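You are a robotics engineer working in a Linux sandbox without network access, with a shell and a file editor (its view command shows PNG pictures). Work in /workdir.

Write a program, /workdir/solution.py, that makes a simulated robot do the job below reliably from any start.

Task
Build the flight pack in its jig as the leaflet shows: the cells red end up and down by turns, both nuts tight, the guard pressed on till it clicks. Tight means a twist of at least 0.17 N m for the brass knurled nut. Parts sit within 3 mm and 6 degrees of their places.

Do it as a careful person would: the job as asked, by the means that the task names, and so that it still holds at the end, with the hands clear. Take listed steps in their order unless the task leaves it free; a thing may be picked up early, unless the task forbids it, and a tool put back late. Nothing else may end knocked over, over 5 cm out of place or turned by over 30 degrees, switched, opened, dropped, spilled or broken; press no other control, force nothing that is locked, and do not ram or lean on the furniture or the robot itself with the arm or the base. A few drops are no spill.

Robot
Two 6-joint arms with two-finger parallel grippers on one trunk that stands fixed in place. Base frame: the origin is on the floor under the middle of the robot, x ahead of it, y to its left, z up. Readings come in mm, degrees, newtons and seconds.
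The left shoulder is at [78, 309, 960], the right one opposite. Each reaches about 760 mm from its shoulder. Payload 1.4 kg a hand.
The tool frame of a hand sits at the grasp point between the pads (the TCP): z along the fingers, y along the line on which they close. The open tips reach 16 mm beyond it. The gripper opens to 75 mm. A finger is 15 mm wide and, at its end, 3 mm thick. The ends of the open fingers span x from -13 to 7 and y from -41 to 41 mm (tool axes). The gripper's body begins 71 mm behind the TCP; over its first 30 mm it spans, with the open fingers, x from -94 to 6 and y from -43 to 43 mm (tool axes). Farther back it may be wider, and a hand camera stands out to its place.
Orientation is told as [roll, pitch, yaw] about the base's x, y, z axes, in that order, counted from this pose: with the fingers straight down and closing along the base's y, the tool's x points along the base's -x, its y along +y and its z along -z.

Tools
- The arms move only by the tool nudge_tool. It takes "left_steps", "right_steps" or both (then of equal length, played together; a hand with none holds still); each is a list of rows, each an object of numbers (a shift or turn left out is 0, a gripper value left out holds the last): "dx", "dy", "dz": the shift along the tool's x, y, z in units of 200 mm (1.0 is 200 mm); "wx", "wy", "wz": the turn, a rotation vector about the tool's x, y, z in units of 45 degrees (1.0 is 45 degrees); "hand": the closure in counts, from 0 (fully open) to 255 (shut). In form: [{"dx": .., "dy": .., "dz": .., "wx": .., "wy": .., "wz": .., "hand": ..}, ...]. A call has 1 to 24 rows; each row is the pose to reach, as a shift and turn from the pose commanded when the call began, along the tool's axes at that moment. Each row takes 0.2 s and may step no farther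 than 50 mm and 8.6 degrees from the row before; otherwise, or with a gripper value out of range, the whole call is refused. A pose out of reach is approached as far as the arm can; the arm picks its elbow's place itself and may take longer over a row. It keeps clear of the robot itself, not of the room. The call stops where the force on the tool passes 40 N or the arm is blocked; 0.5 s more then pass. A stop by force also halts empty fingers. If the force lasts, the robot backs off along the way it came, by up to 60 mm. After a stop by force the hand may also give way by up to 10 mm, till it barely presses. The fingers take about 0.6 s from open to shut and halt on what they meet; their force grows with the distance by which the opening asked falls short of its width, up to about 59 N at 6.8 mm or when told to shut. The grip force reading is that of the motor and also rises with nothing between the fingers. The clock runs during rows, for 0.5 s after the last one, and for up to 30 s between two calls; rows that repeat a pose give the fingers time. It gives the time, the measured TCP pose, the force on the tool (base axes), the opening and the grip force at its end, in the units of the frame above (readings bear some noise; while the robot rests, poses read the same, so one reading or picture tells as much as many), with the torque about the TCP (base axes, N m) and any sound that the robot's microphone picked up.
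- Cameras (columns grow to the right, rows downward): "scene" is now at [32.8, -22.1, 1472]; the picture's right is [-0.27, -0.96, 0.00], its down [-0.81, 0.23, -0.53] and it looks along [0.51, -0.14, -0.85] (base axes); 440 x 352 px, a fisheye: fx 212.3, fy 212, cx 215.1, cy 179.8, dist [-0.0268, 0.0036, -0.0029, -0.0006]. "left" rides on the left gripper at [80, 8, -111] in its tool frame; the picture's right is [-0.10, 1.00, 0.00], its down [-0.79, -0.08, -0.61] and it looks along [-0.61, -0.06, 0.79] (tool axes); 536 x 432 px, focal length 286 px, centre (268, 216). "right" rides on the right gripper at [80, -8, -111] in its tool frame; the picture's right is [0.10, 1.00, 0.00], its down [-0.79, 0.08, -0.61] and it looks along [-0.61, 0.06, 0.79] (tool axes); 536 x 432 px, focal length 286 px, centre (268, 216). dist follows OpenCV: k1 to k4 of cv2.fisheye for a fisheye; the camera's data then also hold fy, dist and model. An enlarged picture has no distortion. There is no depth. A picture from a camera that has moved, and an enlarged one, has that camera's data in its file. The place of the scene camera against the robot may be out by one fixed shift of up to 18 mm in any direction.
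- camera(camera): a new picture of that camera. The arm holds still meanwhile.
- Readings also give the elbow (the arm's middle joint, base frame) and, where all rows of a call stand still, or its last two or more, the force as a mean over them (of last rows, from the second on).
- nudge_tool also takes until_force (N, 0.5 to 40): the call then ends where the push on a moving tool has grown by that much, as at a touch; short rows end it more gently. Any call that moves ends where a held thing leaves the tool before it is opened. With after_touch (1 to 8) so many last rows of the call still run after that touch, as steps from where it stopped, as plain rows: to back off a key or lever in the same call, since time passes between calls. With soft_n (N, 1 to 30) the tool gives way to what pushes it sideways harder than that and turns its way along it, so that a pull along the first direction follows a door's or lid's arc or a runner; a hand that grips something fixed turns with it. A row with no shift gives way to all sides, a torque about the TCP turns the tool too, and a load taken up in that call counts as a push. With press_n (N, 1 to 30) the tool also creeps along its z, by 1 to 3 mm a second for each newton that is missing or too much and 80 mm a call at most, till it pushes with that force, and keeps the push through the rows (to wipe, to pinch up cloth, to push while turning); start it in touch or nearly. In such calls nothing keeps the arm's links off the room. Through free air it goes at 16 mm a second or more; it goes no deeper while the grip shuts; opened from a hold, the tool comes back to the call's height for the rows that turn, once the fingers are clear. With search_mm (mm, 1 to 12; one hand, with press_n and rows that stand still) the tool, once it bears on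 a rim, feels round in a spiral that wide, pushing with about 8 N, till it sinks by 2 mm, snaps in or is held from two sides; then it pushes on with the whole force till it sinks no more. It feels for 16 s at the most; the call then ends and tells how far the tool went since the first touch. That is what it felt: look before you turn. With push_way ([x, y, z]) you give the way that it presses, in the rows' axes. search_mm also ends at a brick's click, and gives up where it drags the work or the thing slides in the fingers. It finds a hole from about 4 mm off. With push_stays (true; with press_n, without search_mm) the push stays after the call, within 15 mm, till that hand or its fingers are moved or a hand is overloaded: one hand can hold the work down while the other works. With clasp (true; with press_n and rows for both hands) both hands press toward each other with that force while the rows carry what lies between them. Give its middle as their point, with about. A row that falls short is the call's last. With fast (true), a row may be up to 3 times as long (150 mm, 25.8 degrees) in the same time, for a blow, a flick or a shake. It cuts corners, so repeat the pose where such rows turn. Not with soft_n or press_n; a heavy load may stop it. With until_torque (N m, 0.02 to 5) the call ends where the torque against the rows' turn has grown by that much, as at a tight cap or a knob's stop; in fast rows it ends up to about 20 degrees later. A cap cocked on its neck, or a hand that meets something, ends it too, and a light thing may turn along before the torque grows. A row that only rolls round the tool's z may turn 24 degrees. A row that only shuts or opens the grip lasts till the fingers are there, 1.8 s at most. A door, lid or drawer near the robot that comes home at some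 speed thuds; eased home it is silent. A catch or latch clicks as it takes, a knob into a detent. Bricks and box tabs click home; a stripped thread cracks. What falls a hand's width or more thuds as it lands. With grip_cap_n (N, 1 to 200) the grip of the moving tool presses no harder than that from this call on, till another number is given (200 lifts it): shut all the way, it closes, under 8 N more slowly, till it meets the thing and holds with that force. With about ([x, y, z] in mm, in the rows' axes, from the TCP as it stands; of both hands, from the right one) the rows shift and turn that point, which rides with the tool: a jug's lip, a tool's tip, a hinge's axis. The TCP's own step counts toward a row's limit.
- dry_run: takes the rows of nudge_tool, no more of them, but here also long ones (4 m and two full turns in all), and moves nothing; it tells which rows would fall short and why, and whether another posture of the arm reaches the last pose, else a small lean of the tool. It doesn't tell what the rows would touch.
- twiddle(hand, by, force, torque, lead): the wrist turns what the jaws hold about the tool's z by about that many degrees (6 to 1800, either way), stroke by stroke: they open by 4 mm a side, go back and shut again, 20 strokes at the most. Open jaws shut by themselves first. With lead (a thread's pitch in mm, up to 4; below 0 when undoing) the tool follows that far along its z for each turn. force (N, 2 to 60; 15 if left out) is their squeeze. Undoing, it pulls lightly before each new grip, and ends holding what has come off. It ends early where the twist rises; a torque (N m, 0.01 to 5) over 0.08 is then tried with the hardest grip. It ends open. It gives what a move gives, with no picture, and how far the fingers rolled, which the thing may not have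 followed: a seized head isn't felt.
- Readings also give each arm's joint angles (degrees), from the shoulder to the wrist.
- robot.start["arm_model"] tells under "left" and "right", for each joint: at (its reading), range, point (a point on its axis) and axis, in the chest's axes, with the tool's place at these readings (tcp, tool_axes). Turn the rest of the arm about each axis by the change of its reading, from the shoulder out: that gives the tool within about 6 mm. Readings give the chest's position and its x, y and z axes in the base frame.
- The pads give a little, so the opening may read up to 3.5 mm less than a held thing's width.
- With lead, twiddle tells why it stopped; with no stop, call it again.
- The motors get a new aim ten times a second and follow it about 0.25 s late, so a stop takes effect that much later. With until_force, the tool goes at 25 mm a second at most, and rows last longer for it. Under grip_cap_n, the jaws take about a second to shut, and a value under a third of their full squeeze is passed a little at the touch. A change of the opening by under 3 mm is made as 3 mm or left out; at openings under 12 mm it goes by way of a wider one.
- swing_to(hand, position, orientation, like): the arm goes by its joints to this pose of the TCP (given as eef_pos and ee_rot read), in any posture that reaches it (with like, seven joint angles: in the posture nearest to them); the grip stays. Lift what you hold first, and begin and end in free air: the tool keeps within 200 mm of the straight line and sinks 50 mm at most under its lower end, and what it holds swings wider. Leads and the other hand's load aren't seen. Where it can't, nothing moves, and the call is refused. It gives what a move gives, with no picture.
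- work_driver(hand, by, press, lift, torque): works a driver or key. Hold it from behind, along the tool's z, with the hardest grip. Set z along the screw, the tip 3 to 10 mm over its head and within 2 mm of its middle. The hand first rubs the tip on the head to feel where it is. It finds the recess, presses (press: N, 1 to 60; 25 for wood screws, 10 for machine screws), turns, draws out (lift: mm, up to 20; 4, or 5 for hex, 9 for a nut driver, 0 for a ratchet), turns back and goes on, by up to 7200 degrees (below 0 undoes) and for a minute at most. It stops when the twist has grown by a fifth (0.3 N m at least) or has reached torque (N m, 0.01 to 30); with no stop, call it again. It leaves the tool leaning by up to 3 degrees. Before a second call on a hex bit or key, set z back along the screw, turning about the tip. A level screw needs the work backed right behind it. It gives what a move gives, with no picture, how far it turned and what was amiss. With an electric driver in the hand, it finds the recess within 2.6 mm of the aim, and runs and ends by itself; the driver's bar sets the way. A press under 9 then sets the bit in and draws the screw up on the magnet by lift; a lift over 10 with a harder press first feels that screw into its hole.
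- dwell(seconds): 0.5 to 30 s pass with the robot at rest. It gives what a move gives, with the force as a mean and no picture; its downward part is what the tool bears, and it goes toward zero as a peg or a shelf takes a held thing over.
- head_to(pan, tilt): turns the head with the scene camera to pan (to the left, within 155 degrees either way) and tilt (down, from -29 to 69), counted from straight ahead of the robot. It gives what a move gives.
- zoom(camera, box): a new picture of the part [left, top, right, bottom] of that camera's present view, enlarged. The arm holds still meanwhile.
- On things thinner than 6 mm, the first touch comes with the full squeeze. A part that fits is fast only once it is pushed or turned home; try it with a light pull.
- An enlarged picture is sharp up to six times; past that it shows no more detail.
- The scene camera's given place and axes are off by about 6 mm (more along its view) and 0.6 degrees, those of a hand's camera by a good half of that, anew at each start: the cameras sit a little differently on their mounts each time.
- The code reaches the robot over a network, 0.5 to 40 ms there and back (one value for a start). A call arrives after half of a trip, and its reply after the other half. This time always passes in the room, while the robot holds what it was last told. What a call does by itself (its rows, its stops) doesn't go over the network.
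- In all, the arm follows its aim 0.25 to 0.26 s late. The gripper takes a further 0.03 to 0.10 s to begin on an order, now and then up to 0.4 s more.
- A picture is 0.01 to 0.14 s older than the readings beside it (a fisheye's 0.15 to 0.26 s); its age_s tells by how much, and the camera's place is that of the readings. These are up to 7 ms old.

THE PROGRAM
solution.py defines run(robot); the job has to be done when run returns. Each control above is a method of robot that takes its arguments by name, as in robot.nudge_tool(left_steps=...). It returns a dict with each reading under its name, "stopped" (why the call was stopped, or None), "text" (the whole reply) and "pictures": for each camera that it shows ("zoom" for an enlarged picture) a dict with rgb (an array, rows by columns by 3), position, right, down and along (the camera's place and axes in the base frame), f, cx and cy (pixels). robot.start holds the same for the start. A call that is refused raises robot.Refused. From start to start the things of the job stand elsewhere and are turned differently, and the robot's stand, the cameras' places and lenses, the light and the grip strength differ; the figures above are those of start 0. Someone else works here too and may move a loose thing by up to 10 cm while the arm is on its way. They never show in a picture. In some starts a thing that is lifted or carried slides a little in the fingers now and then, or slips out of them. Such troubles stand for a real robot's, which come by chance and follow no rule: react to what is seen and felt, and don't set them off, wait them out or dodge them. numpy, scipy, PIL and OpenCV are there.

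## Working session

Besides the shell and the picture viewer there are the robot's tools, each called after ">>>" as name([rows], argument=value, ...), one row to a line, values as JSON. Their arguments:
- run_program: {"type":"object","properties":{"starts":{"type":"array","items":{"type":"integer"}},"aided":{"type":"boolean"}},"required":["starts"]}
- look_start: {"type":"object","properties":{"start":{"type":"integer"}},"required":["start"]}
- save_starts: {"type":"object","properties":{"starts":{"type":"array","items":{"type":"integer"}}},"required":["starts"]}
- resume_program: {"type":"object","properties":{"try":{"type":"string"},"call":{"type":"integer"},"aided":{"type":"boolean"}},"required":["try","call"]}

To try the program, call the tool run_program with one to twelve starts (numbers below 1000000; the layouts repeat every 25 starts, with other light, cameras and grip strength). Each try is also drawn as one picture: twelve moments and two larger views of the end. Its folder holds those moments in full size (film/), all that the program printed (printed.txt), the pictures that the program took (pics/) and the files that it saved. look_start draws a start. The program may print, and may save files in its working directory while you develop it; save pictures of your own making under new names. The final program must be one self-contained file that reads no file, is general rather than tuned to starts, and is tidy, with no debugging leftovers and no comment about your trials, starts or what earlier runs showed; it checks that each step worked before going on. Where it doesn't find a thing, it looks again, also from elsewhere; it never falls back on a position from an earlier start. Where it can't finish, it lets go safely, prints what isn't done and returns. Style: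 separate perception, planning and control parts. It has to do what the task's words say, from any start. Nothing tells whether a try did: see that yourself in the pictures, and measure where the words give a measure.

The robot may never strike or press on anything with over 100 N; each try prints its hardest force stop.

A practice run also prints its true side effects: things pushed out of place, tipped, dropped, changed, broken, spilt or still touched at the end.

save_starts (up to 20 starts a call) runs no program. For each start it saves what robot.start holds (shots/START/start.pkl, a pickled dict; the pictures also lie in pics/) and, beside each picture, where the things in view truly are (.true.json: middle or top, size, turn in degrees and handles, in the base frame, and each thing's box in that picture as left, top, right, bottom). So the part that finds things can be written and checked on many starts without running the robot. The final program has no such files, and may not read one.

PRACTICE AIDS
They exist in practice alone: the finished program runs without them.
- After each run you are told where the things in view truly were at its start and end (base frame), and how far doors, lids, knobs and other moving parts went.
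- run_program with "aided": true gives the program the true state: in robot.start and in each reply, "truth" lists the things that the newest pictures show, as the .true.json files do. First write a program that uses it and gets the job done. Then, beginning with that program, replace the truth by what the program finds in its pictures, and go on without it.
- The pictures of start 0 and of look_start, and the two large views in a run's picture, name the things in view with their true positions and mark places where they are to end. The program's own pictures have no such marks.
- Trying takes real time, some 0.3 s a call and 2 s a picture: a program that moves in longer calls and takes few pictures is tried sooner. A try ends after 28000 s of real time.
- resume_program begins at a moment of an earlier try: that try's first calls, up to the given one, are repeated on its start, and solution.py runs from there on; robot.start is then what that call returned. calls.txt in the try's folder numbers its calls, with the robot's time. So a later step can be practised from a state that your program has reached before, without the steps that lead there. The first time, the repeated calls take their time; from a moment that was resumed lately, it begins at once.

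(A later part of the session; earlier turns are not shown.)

>>> run_program(starts=[20,21,22,23,24,50,53,55,57,59,61,63])

```text
start 20: the program ran to its end; ended at 1610 s after 1191 calls; force stops 0; side effects: none; picture: runs/046_start20/film.png
truly, at the start (base frame, mm): cell shell middle [399.0, 7.0, 786.0], turned -94.0 degrees; lithium cell middle [478.0, 376.0, 776.0], turned -90.0 degrees; lithium cell middle [478.0, 428.0, 776.0], turned -90.0 degrees; lithium cell middle [534.0, 324.0, 776.0], turned -90.0 degrees; lithium cell middle [534.0, 428.0, 776.0], turned -90.0 degrees; lithium cell middle [478.0, 324.0, 776.0], turned -90.0 degrees; lithium cell middle [534.0, 376.0, 776.0], turned -90.0 degrees; orange spacer frame middle [472.0, -113.0, 745.0], turned -82.0 degrees; green contact board middle [581.0, -75.0, 761.0], turned -21.0 degrees; blue pack cover middle [582.0, -87.0, 745.0], turned -99.0 degrees; brass knurled nut middle [433.0, 211.0, 746.0], turned -121.0 degrees; brass knurled nut middle [401.0, 363.0, 746.0], turned 133.0 degrees; red connector guard middle [357.0, 448.0, 747.0], turned 91.0 degrees
truly, at the end (base frame, mm): cell shell middle [525.0, 142.0, 792.0], turned -90.0 degrees; lithium cell middle [526.0, 110.0, 782.0], turned 151.0 degrees; lithium cell middle [526.0, 88.0, 782.0], turned -110.0 degrees; lithium cell middle [526.0, 153.0, 782.0], turned -160.0 degrees; lithium cell middle [526.0, 131.0, 782.0], turned -170.0 degrees; lithium cell middle [525.0, 195.0, 782.0], turned -110.0 degrees; lithium cell middle [525.0, 174.0, 782.0], turned -140.0 degrees; orange spacer frame middle [525.0, 142.0, 806.0], turned -90.0 degrees; green contact board middle [525.0, 142.0, 825.0],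 turned -90.0 degrees; blue pack cover middle [526.0, 142.0, 822.0], turned -90.0 degrees; brass knurled nut middle [525.0, 217.0, 833.0], turned -17.0 degrees; brass knurled nut middle [525.0, 67.0, 833.0], turned -179.0 degrees; red connector guard middle [525.0, 116.0, 835.0], turned 90.0 degrees
board: the board was missed
The flight pack is built.

start 21: the program ran to its end; ended at 2354 s after 1775 calls; force stops 0; side effects: none; picture: runs/046_start21/film.png
truly, at the start (base frame, mm): cell shell middle [468.0, -34.0, 786.0], turned 92.0 degrees; lithium cell middle [513.0, 270.0, 776.0], turned -90.0 degrees; lithium cell middle [513.0, 322.0, 776.0], turned -90.0 degrees; lithium cell middle [572.0, 186.0, 772.0], turned 64.0 degrees; lithium cell middle [569.0, 322.0, 776.0], turned -90.0 degrees; lithium cell middle [513.0, 218.0, 776.0], turned -90.0 degrees; lithium cell middle [569.0, 270.0, 776.0], turned -90.0 degrees; orange spacer frame middle [529.0, -358.0, 745.0], turned -50.0 degrees; green contact board middle [553.0, -313.0, 762.0], turned 86.0 degrees; blue pack cover middle [692.0, -218.0, 745.0], turned -46.0 degrees; brass knurled nut middle [415.0, 68.0, 746.0], turned -89.0 degrees; brass knurled nut middle [411.0, 313.0, 746.0], turned -124.0 degrees; red connector guard middle [404.0, 236.0, 747.0], turned -80.0 degrees
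truly, at the end (base frame, mm): cell shell middle [561.0, 35.0, 792.0], turned -90.0 degrees; lithium cell middle [562.0, 46.0, 782.0], turned -139.0 degrees; lithium cell middle [562.0, 68.0, 782.0], turned 157.0 degrees; lithium cell middle [561.0, 3.0, 782.0], turned 94.0 degrees; lithium cell middle [562.0, 25.0, 782.0], turned 151.0 degrees; lithium cell middle [562.0, 90.0, 782.0], turned 123.0 degrees; lithium cell middle [562.0, -18.0, 782.0], turned 130.0 degrees; orange spacer frame middle [561.0, 35.0, 806.0], turned 90.0 degrees; green contact board middle [561.0, 36.0, 825.0], turned -90.0 degrees; blue pack cover middle [561.0, 36.0, 822.0], turned -90.0 degrees; brass knurled nut middle [561.0, 110.0, 833.0], turned 174.0 degrees; brass knurled nut middle [561.0, -40.0, 833.0], turned -157.0 degrees; red connector guard middle [561.0, 10.0, 835.0], turned -90.0 degrees
shell: stopped in row 9 (right hand): the held thing left the tool; the commanded pose is now the measured one
The flight pack is built.

start 22: the program ran to its end; ended at 1857 s after 1430 calls; force stops 0; side effects: none; picture: runs/046_start22/film.png
truly, at the start (base frame, mm): cell shell middle [376.0, -331.0, 786.0], turned -93.0 degrees; lithium cell middle [442.0, 200.0, 776.0], turned -90.0 degrees; lithium cell middle [442.0, 252.0, 776.0], turned -90.0 degrees; lithium cell middle [498.0, 148.0, 776.0], turned -90.0 degrees; lithium cell middle [498.0, 252.0, 776.0], turned -90.0 degrees; lithium cell middle [442.0, 148.0, 776.0], turned -90.0 degrees; lithium cell middle [498.0, 200.0, 776.0], turned -90.0 degrees; orange spacer frame middle [420.0, -275.0, 745.0], turned -90.0 degrees; green contact board middle [438.0, -165.0, 758.0], turned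 134.0 degrees; blue pack cover middle [572.0, -316.0, 745.0], turned 68.0 degrees; brass knurled nut middle [400.0, 41.0, 746.0], turned -107.0 degrees; brass knurled nut middle [403.0, 101.0, 746.0], turned 146.0 degrees; red connector guard middle [381.0, 226.0, 747.0], turned -110.0 degrees; flight pack leaflet middle [727.0, -26.0, 885.0], turned -88.0 degrees
truly, at the end (base frame, mm): cell shell middle [490.0, -35.0, 792.0], turned -90.0 degrees; lithium cell middle [491.0, -67.0, 782.0], turned 179.0 degrees; lithium cell middle [491.0, -46.0, 782.0], turned 170.0 degrees; lithium cell middle [490.0, -24.0, 782.0], turned 171.0 degrees; lithium cell middle [490.0, -89.0, 782.0], turned -131.0 degrees; lithium cell middle [491.0, 19.0, 782.0], turned 121.0 degrees; lithium cell middle [490.0, -2.0, 782.0], turned -151.0 degrees; orange spacer frame middle [490.0, -35.0, 806.0], turned -90.0 degrees; green contact board middle [491.0, -35.0, 825.0], turned -91.0 degrees; blue pack cover middle [491.0, -35.0, 822.0], turned -91.0 degrees; brass knurled nut middle [491.0, 40.0, 833.0], turned -124.0 degrees; brass knurled nut middle [490.0, -110.0, 833.0], turned -174.0 degrees; red connector guard middle [490.0, -61.0, 835.0], turned -91.0 degrees
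shell: stopped in row 7 (right hand): the held thing left the tool; the commanded pose is now the measured one
nut: the left arm did not get where it was sent
The flight pack is built.

start 23: the program ran to its end; ended at 2134 s after 1501 calls; force stops 0; side effects: none; picture: runs/046_start23/film.png
truly, at the start (base frame, mm): cell shell middle [444.0, -241.0, 786.0], turned -93.0 degrees; lithium cell middle [513.0, 271.0, 776.0], turned -90.0 degrees; lithium cell middle [513.0, 323.0, 776.0], turned -90.0 degrees; lithium cell middle [569.0, 219.0, 776.0], turned -90.0 degrees; lithium cell middle [569.0, 323.0, 776.0], turned -90.0 degrees; lithium cell middle [513.0, 219.0, 776.0], turned -90.0 degrees; orange spacer frame middle [491.0, -204.0, 745.0], turned -90.0 degrees; green contact board middle [605.0, -149.0, 760.0], turned 153.0 degrees; blue pack cover middle [673.0, -250.0, 745.0], turned -92.0 degrees; brass knurled nut middle [434.0, 230.0, 746.0], turned -14.0 degrees; brass knurled nut middle [427.0, 311.0, 746.0], turned -76.0 degrees; red connector guard middle [463.0, 392.0, 747.0], turned -89.0 degrees
truly, at the end (base frame, mm): cell shell middle [561.0, 36.0, 792.0], turned -90.0 degrees; lithium cell middle [561.0, 46.0, 782.0], turned -39.0 degrees; lithium cell middle [561.0, 68.0, 782.0], turned -111.0 degrees; lithium cell middle [561.0, 90.0, 782.0], turned -148.0 degrees; lithium cell middle [561.0, -18.0, 782.0], turned -20.0 degrees; lithium cell middle [561.0, 3.0, 782.0], turned 170.0 degrees; lithium cell middle [561.0, 25.0, 782.0], turned 108.0 degrees; orange spacer frame middle [561.0, 36.0, 806.0], turned -90.0 degrees; green contact board middle [561.0, 36.0, 825.0], turned -90.0 degrees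; blue pack cover middle [561.0, 36.0, 822.0], turned -90.0 degrees; brass knurled nut middle [561.0, -39.0, 833.0], turned -23.0 degrees; brass knurled nut middle [561.0, 111.0, 833.0], turned 79.0 degrees; red connector guard middle [561.0, 10.0, 835.0], turned -91.0 degrees
cell: the cell is not where it should be
board: the board has moved
cover: the cover is not where it should be
The flight pack is built.

start 24: the program ran to its end; ended at 1892 s after 1354 calls; force stops 0; side effects: none; picture: runs/046_start24/film.png
truly, at the start (base frame, mm): cell shell middle [423.0, -186.0, 786.0], turned -87.0 degrees; lithium cell middle [513.0, 270.0, 776.0], turned -90.0 degrees; lithium cell middle [513.0, 322.0, 776.0], turned -90.0 degrees; lithium cell middle [569.0, 218.0, 776.0], turned -90.0 degrees; lithium cell middle [569.0, 322.0, 776.0], turned -90.0 degrees; lithium cell middle [513.0, 218.0, 776.0], turned -90.0 degrees; lithium cell middle [569.0, 270.0, 776.0], turned -90.0 degrees; orange spacer frame middle [490.0, -171.0, 745.0], turned -87.0 degrees; green contact board middle [643.0, -273.0, 760.0], turned -109.0 degrees; blue pack cover middle [651.0, -283.0, 745.0], turned 84.0 degrees; brass knurled nut middle [417.0, 229.0, 746.0], turned -63.0 degrees; red connector guard middle [462.0, 395.0, 747.0], turned -85.0 degrees
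truly, at the end (base frame, mm): cell shell middle [561.0, 36.0, 792.0], turned -90.0 degrees; lithium cell middle [561.0, 46.0, 782.0], turned -80.0 degrees; lithium cell middle [561.0, 25.0, 782.0], turned -109.0 degrees; lithium cell middle [561.0, 90.0, 782.0], turned -110.0 degrees; lithium cell middle [561.0, 68.0, 782.0], turned -130.0 degrees; lithium cell middle [561.0, 4.0, 782.0], turned -89.0 degrees; lithium cell middle [561.0, -18.0, 782.0], turned 37.0 degrees; orange spacer frame middle [561.0, 36.0, 806.0], turned -91.0 degrees; green contact board middle [561.0, 36.0, 825.0], turned -90.0 degrees; blue pack cover middle [561.0, 36.0, 822.0], turned -90.0 degrees; brass knurled nut middle [561.0, 111.0, 833.0], turned 85.0 degrees; brass knurled nut middle [561.0, -39.0, 833.0], turned 20.0 degrees; red connector guard middle [561.0, 10.0, 835.0], turned -90.0 degrees
cell: the cell is not where it should be
The flight pack is built.

start 50: the program ran to its end; ended at 1680 s after 1247 calls; force stops 0; side effects: none; picture: runs/046_start50/film.png
truly, at the start (base frame, mm): cell shell middle [411.0, -317.0, 786.0], turned 96.0 degrees; lithium cell middle [513.0, 129.0, 776.0], turned -90.0 degrees; lithium cell middle [513.0, 181.0, 776.0], turned -90.0 degrees; lithium cell middle [569.0, 77.0, 776.0], turned -90.0 degrees; lithium cell middle [569.0, 181.0, 776.0], turned -90.0 degrees; lithium cell middle [513.0, 77.0, 776.0], turned -90.0 degrees; lithium cell middle [569.0, 129.0, 776.0], turned -90.0 degrees; orange spacer frame middle [402.0, -46.0, 745.0], turned -87.0 degrees; green contact board middle [487.0, -206.0, 750.0], turned 141.0 degrees; blue pack cover middle [651.0, -377.0, 745.0], turned 93.0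 degrees; brass knurled nut middle [447.0, 56.0, 746.0], turned -110.0 degrees; brass knurled nut middle [448.0, 130.0, 746.0], turned -80.0 degrees; red connector guard middle [413.0, 94.0, 747.0], turned 115.0 degrees
truly, at the end (base frame, mm): cell shell middle [561.0, -107.0, 792.0], turned -90.0 degrees; lithium cell middle [561.0, -96.0, 782.0], turned -110.0 degrees; lithium cell middle [561.0, -74.0, 782.0], turned 140.0 degrees; lithium cell middle [562.0, -138.0, 782.0], turned -109.0 degrees; lithium cell middle [561.0, -117.0, 782.0], turned -31.0 degrees; lithium cell middle [561.0, -52.0, 782.0], turned -69.0 degrees; lithium cell middle [561.0, -160.0, 782.0], turned -49.0 degrees; orange spacer frame middle [561.0, -106.0, 806.0], turned -90.0 degrees; green contact board middle [561.0, -107.0, 825.0], turned -90.0 degrees; blue pack cover middle [561.0, -106.0, 822.0], turned -90.0 degrees; brass knurled nut middle [561.0, -32.0, 833.0], turned -82.0 degrees; brass knurled nut middle [561.0, -182.0, 833.0], turned -26.0 degrees; red connector guard middle [561.0, -133.0, 835.0], turned 90.0 degrees
The flight pack is built.

start 53: the program ran to its end; ended at 1957 s after 1480 calls; force stops 0; side effects: none; picture: runs/046_start53/film.png
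truly, at the start (base frame, mm): cell shell middle [425.0, -314.0, 786.0], turned -88.0 degrees; lithium cell middle [513.0, 200.0, 776.0], turned -90.0 degrees; lithium cell middle [513.0, 252.0, 776.0], turned -90.0 degrees; lithium cell middle [569.0, 148.0, 776.0], turned -90.0 degrees; lithium cell middle [569.0, 252.0, 776.0], turned -90.0 degrees; lithium cell middle [513.0, 148.0, 776.0], turned -90.0 degrees; lithium cell middle [569.0, 200.0, 776.0], turned -90.0 degrees; orange spacer frame middle [491.0, -242.0, 745.0], turned -92.0 degrees; green contact board middle [429.0, -66.0, 750.0], turned 109.0 degrees; blue pack cover middle [679.0, -331.0, 745.0], turned -90.0 degrees; brass knurled nut middle [464.0, 68.0, 746.0], turned -56.0 degrees; brass knurled nut middle [452.0, 262.0, 746.0], turned 100.0 degrees; red connector guard middle [505.0, 340.0, 747.0], turned 55.0 degrees
truly, at the end (base frame, mm): cell shell middle [561.0, -35.0, 792.0], turned -90.0 degrees; lithium cell middle [561.0, -24.0, 782.0], turned -70.0 degrees; lithium cell middle [561.0, -2.0, 782.0], turned 120.0 degrees; lithium cell middle [562.0, -67.0, 782.0], turned -52.0 degrees; lithium cell middle [561.0, -88.0, 782.0], turned -161.0 degrees; lithium cell middle [561.0, 19.0, 782.0], turned 131.0 degrees; lithium cell middle [560.0, -45.0, 782.0], turned 50.0 degrees; orange spacer frame middle [561.0, -35.0, 806.0], turned -90.0 degrees; green contact board middle [561.0, -35.0, 825.0], turned -90.0 degrees; blue pack cover middle [561.0, -34.0, 822.0], turned -90.0 degrees; brass knurled nut middle [561.0, 40.0, 833.0], turned -49.0 degrees; brass knurled nut middle [561.0, -110.0, 833.0], turned 109.0 degrees; red connector guard middle [561.0, -61.0, 835.0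], turned 90.0 degrees
The flight pack is built.

start 55: the program ran to its end; ended at 1583 s after 1159 calls; force stops 0; side effects: none; picture: runs/046_start55/film.png
truly, at the start (base frame, mm): cell shell middle [425.0, 49.0, 786.0], turned 79.0 degrees; lithium cell middle [478.0, 235.0, 776.0], turned -90.0 degrees; lithium cell middle [478.0, 287.0, 776.0], turned -90.0 degrees; lithium cell middle [534.0, 183.0, 776.0], turned -90.0 degrees; lithium cell middle [534.0, 287.0, 776.0], turned -90.0 degrees; lithium cell middle [478.0, 183.0, 776.0], turned -90.0 degrees; lithium cell middle [534.0, 235.0, 776.0], turned -90.0 degrees; orange spacer frame middle [452.0, -350.0, 745.0], turned 157.0 degrees; green contact board middle [414.0, -175.0, 750.0], turned -68.0 degrees; blue pack cover middle [611.0, -328.0, 745.0], turned 109.0 degrees; brass knurled nut middle [393.0, 222.0, 746.0], turned -125.0 degrees; brass knurled nut middle [435.0, 261.0, 746.0], turned 171.0 degrees
truly, at the end (base frame, mm): cell shell middle [526.0, 0.0, 792.0], turned -90.0 degrees; lithium cell middle [526.0, 53.0, 782.0], turned -71.0 degrees; lithium cell middle [526.0, 31.0, 782.0], turned -120.0 degrees; lithium cell middle [526.0, -33.0, 782.0], turned 170.0 degrees; lithium cell middle [525.0, -55.0, 782.0], turned -170.0 degrees; lithium cell middle [526.0, 10.0, 782.0], turned 161.0 degrees; lithium cell middle [526.0, -11.0, 782.0], turned -150.0 degrees; orange spacer frame middle [525.0, -1.0, 806.0], turned -90.0 degrees; green contact board middle [526.0, 0.0, 825.0], turned -90.0 degrees; blue pack cover middle [526.0, 0.0, 822.0], turned -90.0 degrees; brass knurled nut middle [525.0, -75.0, 833.0], turned -76.0 degrees; brass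 knurled nut middle [526.0, 75.0, 833.0], turned 14.0 degrees; red connector guard middle [526.0, -26.0, 835.0], turned 88.0 degrees
The flight pack is built.

start 57: the program ran to its end; ended at 1921 s after 1355 calls; force stops 0; side effects: none; picture: runs/046_start57/film.png
truly, at the start (base frame, mm): cell shell middle [450.0, -88.0, 786.0], turned -125.0 degrees; lithium cell middle [513.0, 270.0, 776.0], turned -90.0 degrees; lithium cell middle [513.0, 322.0, 776.0], turned -90.0 degrees; lithium cell middle [569.0, 218.0, 776.0], turned -90.0 degrees; lithium cell middle [569.0, 322.0, 776.0], turned -90.0 degrees; lithium cell middle [513.0, 218.0, 776.0], turned -90.0 degrees; lithium cell middle [569.0, 270.0, 776.0], turned -90.0 degrees; orange spacer frame middle [493.0, -216.0, 745.0], turned -90.0 degrees; green contact board middle [565.0, -261.0, 764.0], turned 34.0 degrees; blue pack cover middle [667.0, -289.0, 745.0], turned -160.0 degrees; brass knurled nut middle [419.0, 109.0, 746.0], turned -137.0 degrees; brass knurled nut middle [484.0, 157.0, 746.0], turned -119.0 degrees; red connector guard middle [592.0, 383.0, 747.0], turned -167.0 degrees
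truly, at the end (base frame, mm): cell shell middle [561.0, 36.0, 792.0], turned -90.0 degrees; lithium cell middle [560.0, 4.0, 782.0], turned 161.0 degrees; lithium cell middle [561.0, 25.0, 782.0], turned 90.0 degrees; lithium cell middle [561.0, 47.0, 782.0], turned -158.0 degrees; lithium cell middle [561.0, -18.0, 782.0], turned 142.0 degrees; lithium cell middle [561.0, 90.0, 782.0], turned 110.0 degrees; lithium cell middle [561.0, 68.0, 782.0], turned 130.0 degrees; orange spacer frame middle [561.0, 36.0, 806.0], turned -90.0 degrees; green contact board middle [561.0, 36.0, 825.0], turned -90.0 degrees; blue pack cover middle [561.0, 36.0, 822.0], turned -90.0 degrees; brass knurled nut middle [561.0, 111.0, 833.0], turned 0.0 degrees; brass knurled nut middle [560.0, -39.0, 833.0], turned -87.0 degrees; red connector guard middle [561.0, 10.0, 835.0], turned 90.0 degrees
spacer: stopped in row 9 (right hand): the held thing left the tool; the commanded pose is now the measured one
nut: stopped in row 9 (left hand): the held thing left the tool; the commanded pose is now the measured one
The flight pack is built.

start 59: the program ran to its end; ended at 1636 s after 1123 calls; force stops 0; side effects: none; picture: runs/046_start59/film.png
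truly, at the start (base frame, mm): cell shell middle [416.0, -71.0, 786.0], turned -87.0 degrees; lithium cell middle [478.0, 306.0, 776.0], turned -90.0 degrees; lithium cell middle [478.0, 358.0, 776.0], turned -90.0 degrees; lithium cell middle [534.0, 254.0, 776.0], turned -90.0 degrees; lithium cell middle [534.0, 358.0, 776.0], turned -90.0 degrees; lithium cell middle [478.0, 254.0, 776.0], turned -90.0 degrees; lithium cell middle [534.0, 306.0, 776.0], turned -90.0 degrees; orange spacer frame middle [456.0, -169.0, 745.0], turned -90.0 degrees; green contact board middle [624.0, -196.0, 758.0], turned -43.0 degrees; blue pack cover middle [637.0, -169.0, 745.0], turned -63.0 degrees; brass knurled nut middle [430.0, 170.0, 746.0], turned -82.0 degrees; brass knurled nut middle [388.0, 266.0, 746.0], turned -73.0 degrees; red connector guard middle [528.0, 452.0, 747.0], turned 47.0 degrees; flight pack leaflet middle [738.0, 90.0, 885.0], turned -90.0 degrees
truly, at the end (base frame, mm): cell shell middle [526.0, 71.0, 792.0], turned -90.0 degrees; lithium cell middle [525.0, 125.0, 782.0], turned 71.0 degrees; lithium cell middle [526.0, 17.0, 782.0], turned 101.0 degrees; lithium cell middle [526.0, 39.0, 782.0], turned 170.0 degrees; lithium cell middle [525.0, 103.0, 782.0], turned 142.0 degrees; lithium cell middle [526.0, 82.0, 782.0], turned 161.0 degrees; lithium cell middle [525.0, 61.0, 782.0], turned -109.0 degrees; orange spacer frame middle [526.0, 71.0, 806.0], turned -90.0 degrees; green contact board middle [526.0, 71.0, 825.0], turned -90.0 degrees; blue pack cover middle [526.0, 71.0, 822.0], turned -90.0 degrees; brass knurled nut middle [525.0, 146.0, 833.0], turned -161.0 degrees; brass knurled nut middle [526.0, -4.0, 833.0], turned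 -141.0 degrees; red connector guard middle [526.0, 45.0, 835.0], turned -90.0 degrees
shell: the spacer has moved
The flight pack is built.

start 61: the program ran to its end; ended at 1617 s after 1229 calls; force stops 0; side effects: none; picture: runs/046_start61/film.png
truly, at the start (base frame, mm): cell shell middle [362.0, 33.0, 786.0], turned -102.0 degrees; lithium cell middle [442.0, 341.0, 776.0], turned -90.0 degrees; lithium cell middle [442.0, 393.0, 776.0], turned -90.0 degrees; lithium cell middle [498.0, 393.0, 776.0], turned -90.0 degrees; lithium cell middle [442.0, 289.0, 776.0], turned -90.0 degrees; lithium cell middle [498.0, 341.0, 776.0], turned -90.0 degrees; orange spacer frame middle [420.0, -134.0, 745.0], turned -90.0 degrees; green contact board middle [582.0, -182.0, 758.0], turned -163.0 degrees; blue pack cover middle [617.0, -143.0, 745.0], turned -57.0 degrees; brass knurled nut middle [435.0, 219.0, 746.0], turned -67.0 degrees; brass knurled nut middle [347.0, 268.0, 746.0], turned 51.0 degrees; red connector guard middle [529.0, 459.0, 747.0], turned 144.0 degrees
truly, at the end (base frame, mm): cell shell middle [490.0, 107.0, 792.0], turned -90.0 degrees; lithium cell middle [491.0, 118.0, 782.0], turned -31.0 degrees; lithium cell middle [490.0, 139.0, 782.0], turned -100.0 degrees; lithium cell middle [491.0, 161.0, 782.0], turned -92.0 degrees; lithium cell middle [490.0, 96.0, 782.0], turned -101.0 degrees; lithium cell middle [490.0, 75.0, 782.0], turned 140.0 degrees; lithium cell middle [490.0, 53.0, 782.0], turned 78.0 degrees; orange spacer frame middle [490.0, 107.0, 806.0], turned -90.0 degrees; green contact board middle [491.0, 106.0, 825.0], turned -90.0 degrees; blue pack cover middle [491.0, 106.0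, 822.0], turned -90.0 degrees; brass knurled nut middle [491.0, 182.0, 833.0], turned 63.0 degrees; brass knurled nut middle [490.0, 32.0, 833.0], turned -62.0 degrees; red connector guard middle [490.0, 80.0, 835.0], turned 90.0 degrees
cell: stopped in row 11 (left hand): the held thing left the tool; the commanded pose is now the measured one
cell: stopped in row 6 (left hand): the held thing left the tool; the commanded pose is now the measured one
The flight pack is built.

start 63: the program ran to its end; ended at 1876 s after 1385 calls; force stops 0; side effects: none; picture: runs/046_start63/film.png
truly, at the start (base frame, mm): cell shell middle [445.0, -193.0, 786.0], turned -86.0 degrees; lithium cell middle [513.0, 200.0, 776.0], turned -90.0 degrees; lithium cell middle [513.0, 252.0, 776.0], turned -90.0 degrees; lithium cell middle [569.0, 148.0, 776.0], turned -90.0 degrees; lithium cell middle [569.0, 252.0, 776.0], turned -90.0 degrees; lithium cell middle [513.0, 148.0, 776.0], turned -90.0 degrees; lithium cell middle [569.0, 200.0, 776.0], turned -90.0 degrees; orange spacer frame middle [520.0, -272.0, 745.0], turned -87.0 degrees; green contact board middle [625.0, -293.0, 758.0], turned 0.0 degrees; blue pack cover middle [663.0, -318.0, 745.0], turned 56.0 degrees; red connector guard middle [550.0, 305.0, 747.0], turned -94.0 degrees
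truly, at the end (base frame, mm): cell shell middle [561.0, -35.0, 792.0], turned -90.0 degrees; lithium cell middle [562.0, -68.0, 782.0], turned -170.0 degrees; lithium cell middle [561.0, -3.0, 782.0], turned -131.0 degrees; lithium cell middle [561.0, -24.0, 782.0], turned -51.0 degrees; lithium cell middle [561.0, -46.0, 782.0], turned 10.0 degrees; lithium cell middle [561.0, 19.0, 782.0], turned -81.0 degrees; lithium cell middle [561.0, -89.0, 782.0], turned -39.0 degrees; orange spacer frame middle [561.0, -35.0, 806.0], turned -90.0 degrees; green contact board middle [561.0, -35.0, 825.0], turned -90.0 degrees; blue pack cover middle [561.0, -35.0, 822.0], turned -90.0 degrees; brass knurled nut middle [561.0, 40.0, 834.0], turned -51.0 degrees; brass knurled nut middle [561.0, -110.0, 833.0], turned 11.0 degrees; red connector guard middle [561.0, -61.0, 835.0], turned -90.0 degrees
The flight pack is built.
```

```bash
cd /workdir; ls; ls runs | tail -20; cmp solution.py final.py && echo same; wc -l solution.py; ls runs/046_start63
```

```text
ba.py
build.py
cal1.py
cal2.pkl
cal2.py
dev.py
dump_true.py
ed.py
eng.py
final.py
fing1.py
fing2.py
harness.py
kin.py
models.py
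mont.py
ortho.py
pics
plot.py
runs
shots
solution.py
src
start0
stiff.py
stub.py
t_dbg.py
t_find.py
t_hull.py
t_id.py
t_id2.py
t_plan.py
t_route.py
t_scene.py
verb
045_start26
045_start27
045_start29
045_start31
045_start35
045_start39
045_start44
045_start68
046_start20
046_start21
046_start22
046_start23
046_start24
046_start50
046_start53
046_start55
046_start57
046_start59
046_start61
046_start63
same
2729 solution.py
calls.txt
film
film.png
pics
printed.txt
solution.py
```

View /workdir/runs/046_start63/film.png

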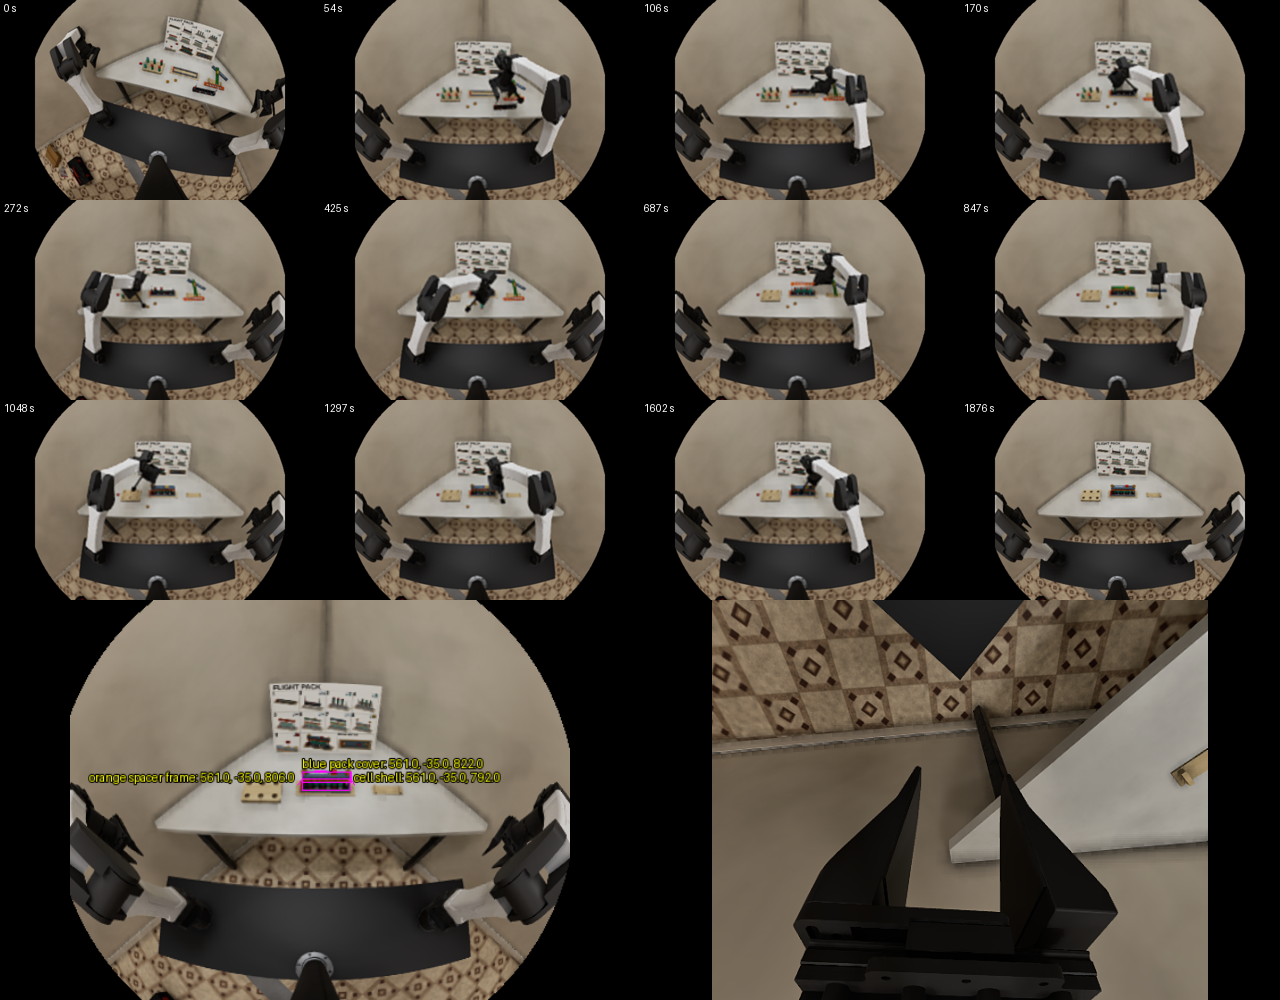

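```bash
cd /workdir; cat runs/046_start63/printed.txt | tail -60; ls runs/046_start63/film; tail -30 runs/046_start63/calls.txt | cut -c1-300
```

```text
The flight pack is built.
00_0s.png
01_54s.png
02_106s.png
03_170s.png
04_272s.png
05_425s.png
06_687s.png
07_847s.png
08_1048s.png
09_1297s.png
10_1602s.png
11_1876s.png
1356 1841.3 s camera
1357 1841.3 s zoom
1358 1841.6 s zoom
1359 1843.4 s nudge_tool
1360 1843.4 s camera
1361 1843.4 s zoom
1362 1843.7 s zoom
1363 1846.5 s nudge_tool
1364 1846.5 s camera
1365 1846.5 s zoom
1366 1846.8 s zoom
1367 1850.5 s nudge_tool
1368 1850.5 s camera
1369 1850.5 s zoom
1370 1850.8 s zoom
1371 1853.0 s nudge_tool
1372 1855.5 s nudge_tool
1373 1856.5 s dwell
1374 1857.4 s nudge_tool
1375 1858.3 s nudge_tool
1376 1861.5 s nudge_tool
1377 1861.5 s camera
1378 1861.5 s zoom
1379 1861.8 s zoom
1380 1863.6 s dwell
1381 1866.5 s nudge_tool
1382 1867.4 s swing_to
1383 1872.7 s nudge_tool
1384 1875.9 s nudge_tool
1385 1875.9 s zoom
```

```bash
cd /workdir; ls runs/046_start63/pics | wc -l; ls runs/046_start63/pics | tail -30; cat mont.py; head -5 runs/046_start63/calls.txt; grep -n "def " solution.py | sed -n 1,400p | tail -90
```

```text
1410
980_left.json
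980_left.png
981_zoom.json
981_zoom.png
982_zoom.json
982_zoom.png
984_left.json
984_left.png
985_zoom.json
985_zoom.png
986_zoom.json
986_zoom.png
988_left.json
988_left.png
989_zoom.json
989_zoom.png
990_zoom.json
990_zoom.png
992_left.json
992_left.png
993_zoom.json
993_zoom.png
994_zoom.json
994_zoom.png
996_left.json
996_left.png
997_zoom.json
997_zoom.png
998_zoom.json
998_zoom.png
import sys,cv2,numpy as np
def mont(files,out,cols=3,scale=1.0):
    ims=[cv2.imread(f) if isinstance(f,str) else f for f in files]
    ims=[cv2.resize(i,None,fx=scale,fy=scale,interpolation=cv2.INTER_CUBIC if scale>1 else cv2.INTER_AREA) for i in ims]
    h=max(i.shape[0] for i in ims); w=max(i.shape[1] for i in ims)
    rows=(len(ims)+cols-1)//cols
    M=np.zeros((rows*h,cols*w,3),np.uint8)
    for k,i in enumerate(ims):
        y,x=k//cols*h,k%cols*w
        M[y:y+i.shape[0],x:x+i.shape[1]]=i
        if isinstance(files[k],str): cv2.putText(M,files[k].split('/')[-1][:-4],(x+3,y+12),0,0.4,(0,255,255),1)
    cv2.imwrite(out,M)
if __name__=='__main__':
    mont(sys.argv[4:],sys.argv[1],int(sys.argv[2]),float(sys.argv[3]))
1 5.4 s nudge_tool
2 10.1 s nudge_tool
3 11.3 s head_to
4 12.8 s dwell
5 12.8 s camera
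1873:def row_marks(route):
1887:    def __init__(self, arm, scene, opening=None):
1891:    def raised(self, q, level, tuck):
1907:    def arches(self, start, goal):
1917:    def shortfall(self, route, limit, growth=0.2):
1927:        def gap(k):
1939:    def exits(self, q):
1947:    def plan(self, goal):
1975:def closure(opening):
1991:    def __init__(self, kin):
1995:    def features(self, q):
1999:    def kernel(self, a, b):
2009:    def add(self, q, error, covariance):
2021:    def predict(self, q):
2040:    def __init__(self, robot, side):
2057:    def reading(self, name):
2060:    def take_readings(self, reply):
2072:    def error_at(self, q):
2075:    def true_tool(self, q):
2078:    def posture_for(self, tool):
2085:    def nudge(self, rows, **options):
2094:    def send(self, postures, opening=None, **options):
2112:    def anchor(self):
2121:    def wait(self, seconds):
2124:    def lead(self, way):
2128:    def finish(self, commands, goal, way, opening=None):
2142:    def follow(self, postures, opening=None, rest=True, **options):
2155:    def relax(self):
2158:    def trim(self, change):
2162:    def push(self, point, force, rows=5):
2170:    def best_trim(self, miss, slopes):
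2182:    def slopes(self, measure):
2189:    def travel(self, route, opening=None):
2202:    def line(self, tool, step=6.0):
2209:    def rise(self, height):
2212:    def grip(self, opening, force=200):
2215:    def press(self, force):
2220:    def wide_view(self):
2223:    def close_views(self, wide, points):
2230:    def tool_spread(self):
2235:    def forget(self):
2238:    def learn(self, covariance):
2248:    def __init__(self, part, base, place, slot):
2256:    def miss(self, place):
2263:    def height(self):
2266:    def is_within(self, height, turn_deg):
2273:    def engaged(self):
2277:    def focus(self):
2281:    def tool_at(self, height):
2284:    def landing(self, arm):
2297:    def __init__(self, robot, scene):
2304:    def park(self, arm):
2309:    def fly(self, arm, tool, opening=None):
2319:    def look_out(self, arm, bearing):
2326:    def calibrate(self, arm, bearing):
2331:    def look_round(self, name):
2338:    def steer(self, arm, tool, tolerance=1.5):
2352:    def approach(self, arm, part, hold, rise, opening):
2362:    def grasp(self, plan):
2372:    def lift(self, arm, rise):
2376:    def release(self, arm, opening):
2383:    def put_down(self, arm, place, opening):
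2396:    def pull(self, plan):
2404:    def back_off(self, arm):
2428:    def watch(self, arm, seat):
2431:    def bring(self, arm, seat):
2444:    def align(self, arm, seat, hover=6.5, tries=10):
2454:    def swing(self, arm, seat, height):
2461:    def lower(self, arm, seat, height, stage=14.0):
2471:    def rock(self, arm):
2478:    def engage(self, arm, seat):
2492:    def slide_home(self, arm, seat):
2503:    def press_till_click(self, arm, seat):
2516:    def watch_nut(self, stroke):
2522:    def grip_nut(self, stroke):
2533:    def wind(self, stroke, watch):
2550:    def screw(self, nut, gap=-np.inf):
2584:    def __init__(self, robot):
2591:    def prepare(self):
2599:    def calibrate(self):
2604:    def first_of(ways):
2610:    def regroup(self, slot):
2621:    def insist(self, slot, step):
2639:    def seated_part(self, slot):
2659:    def transfer(self, plan):
2678:    def fill(self, slot):
2689:    def fit_nuts(self):
2701:    def build(self):
2710:    def finish(self):
2723:def run(robot):
```

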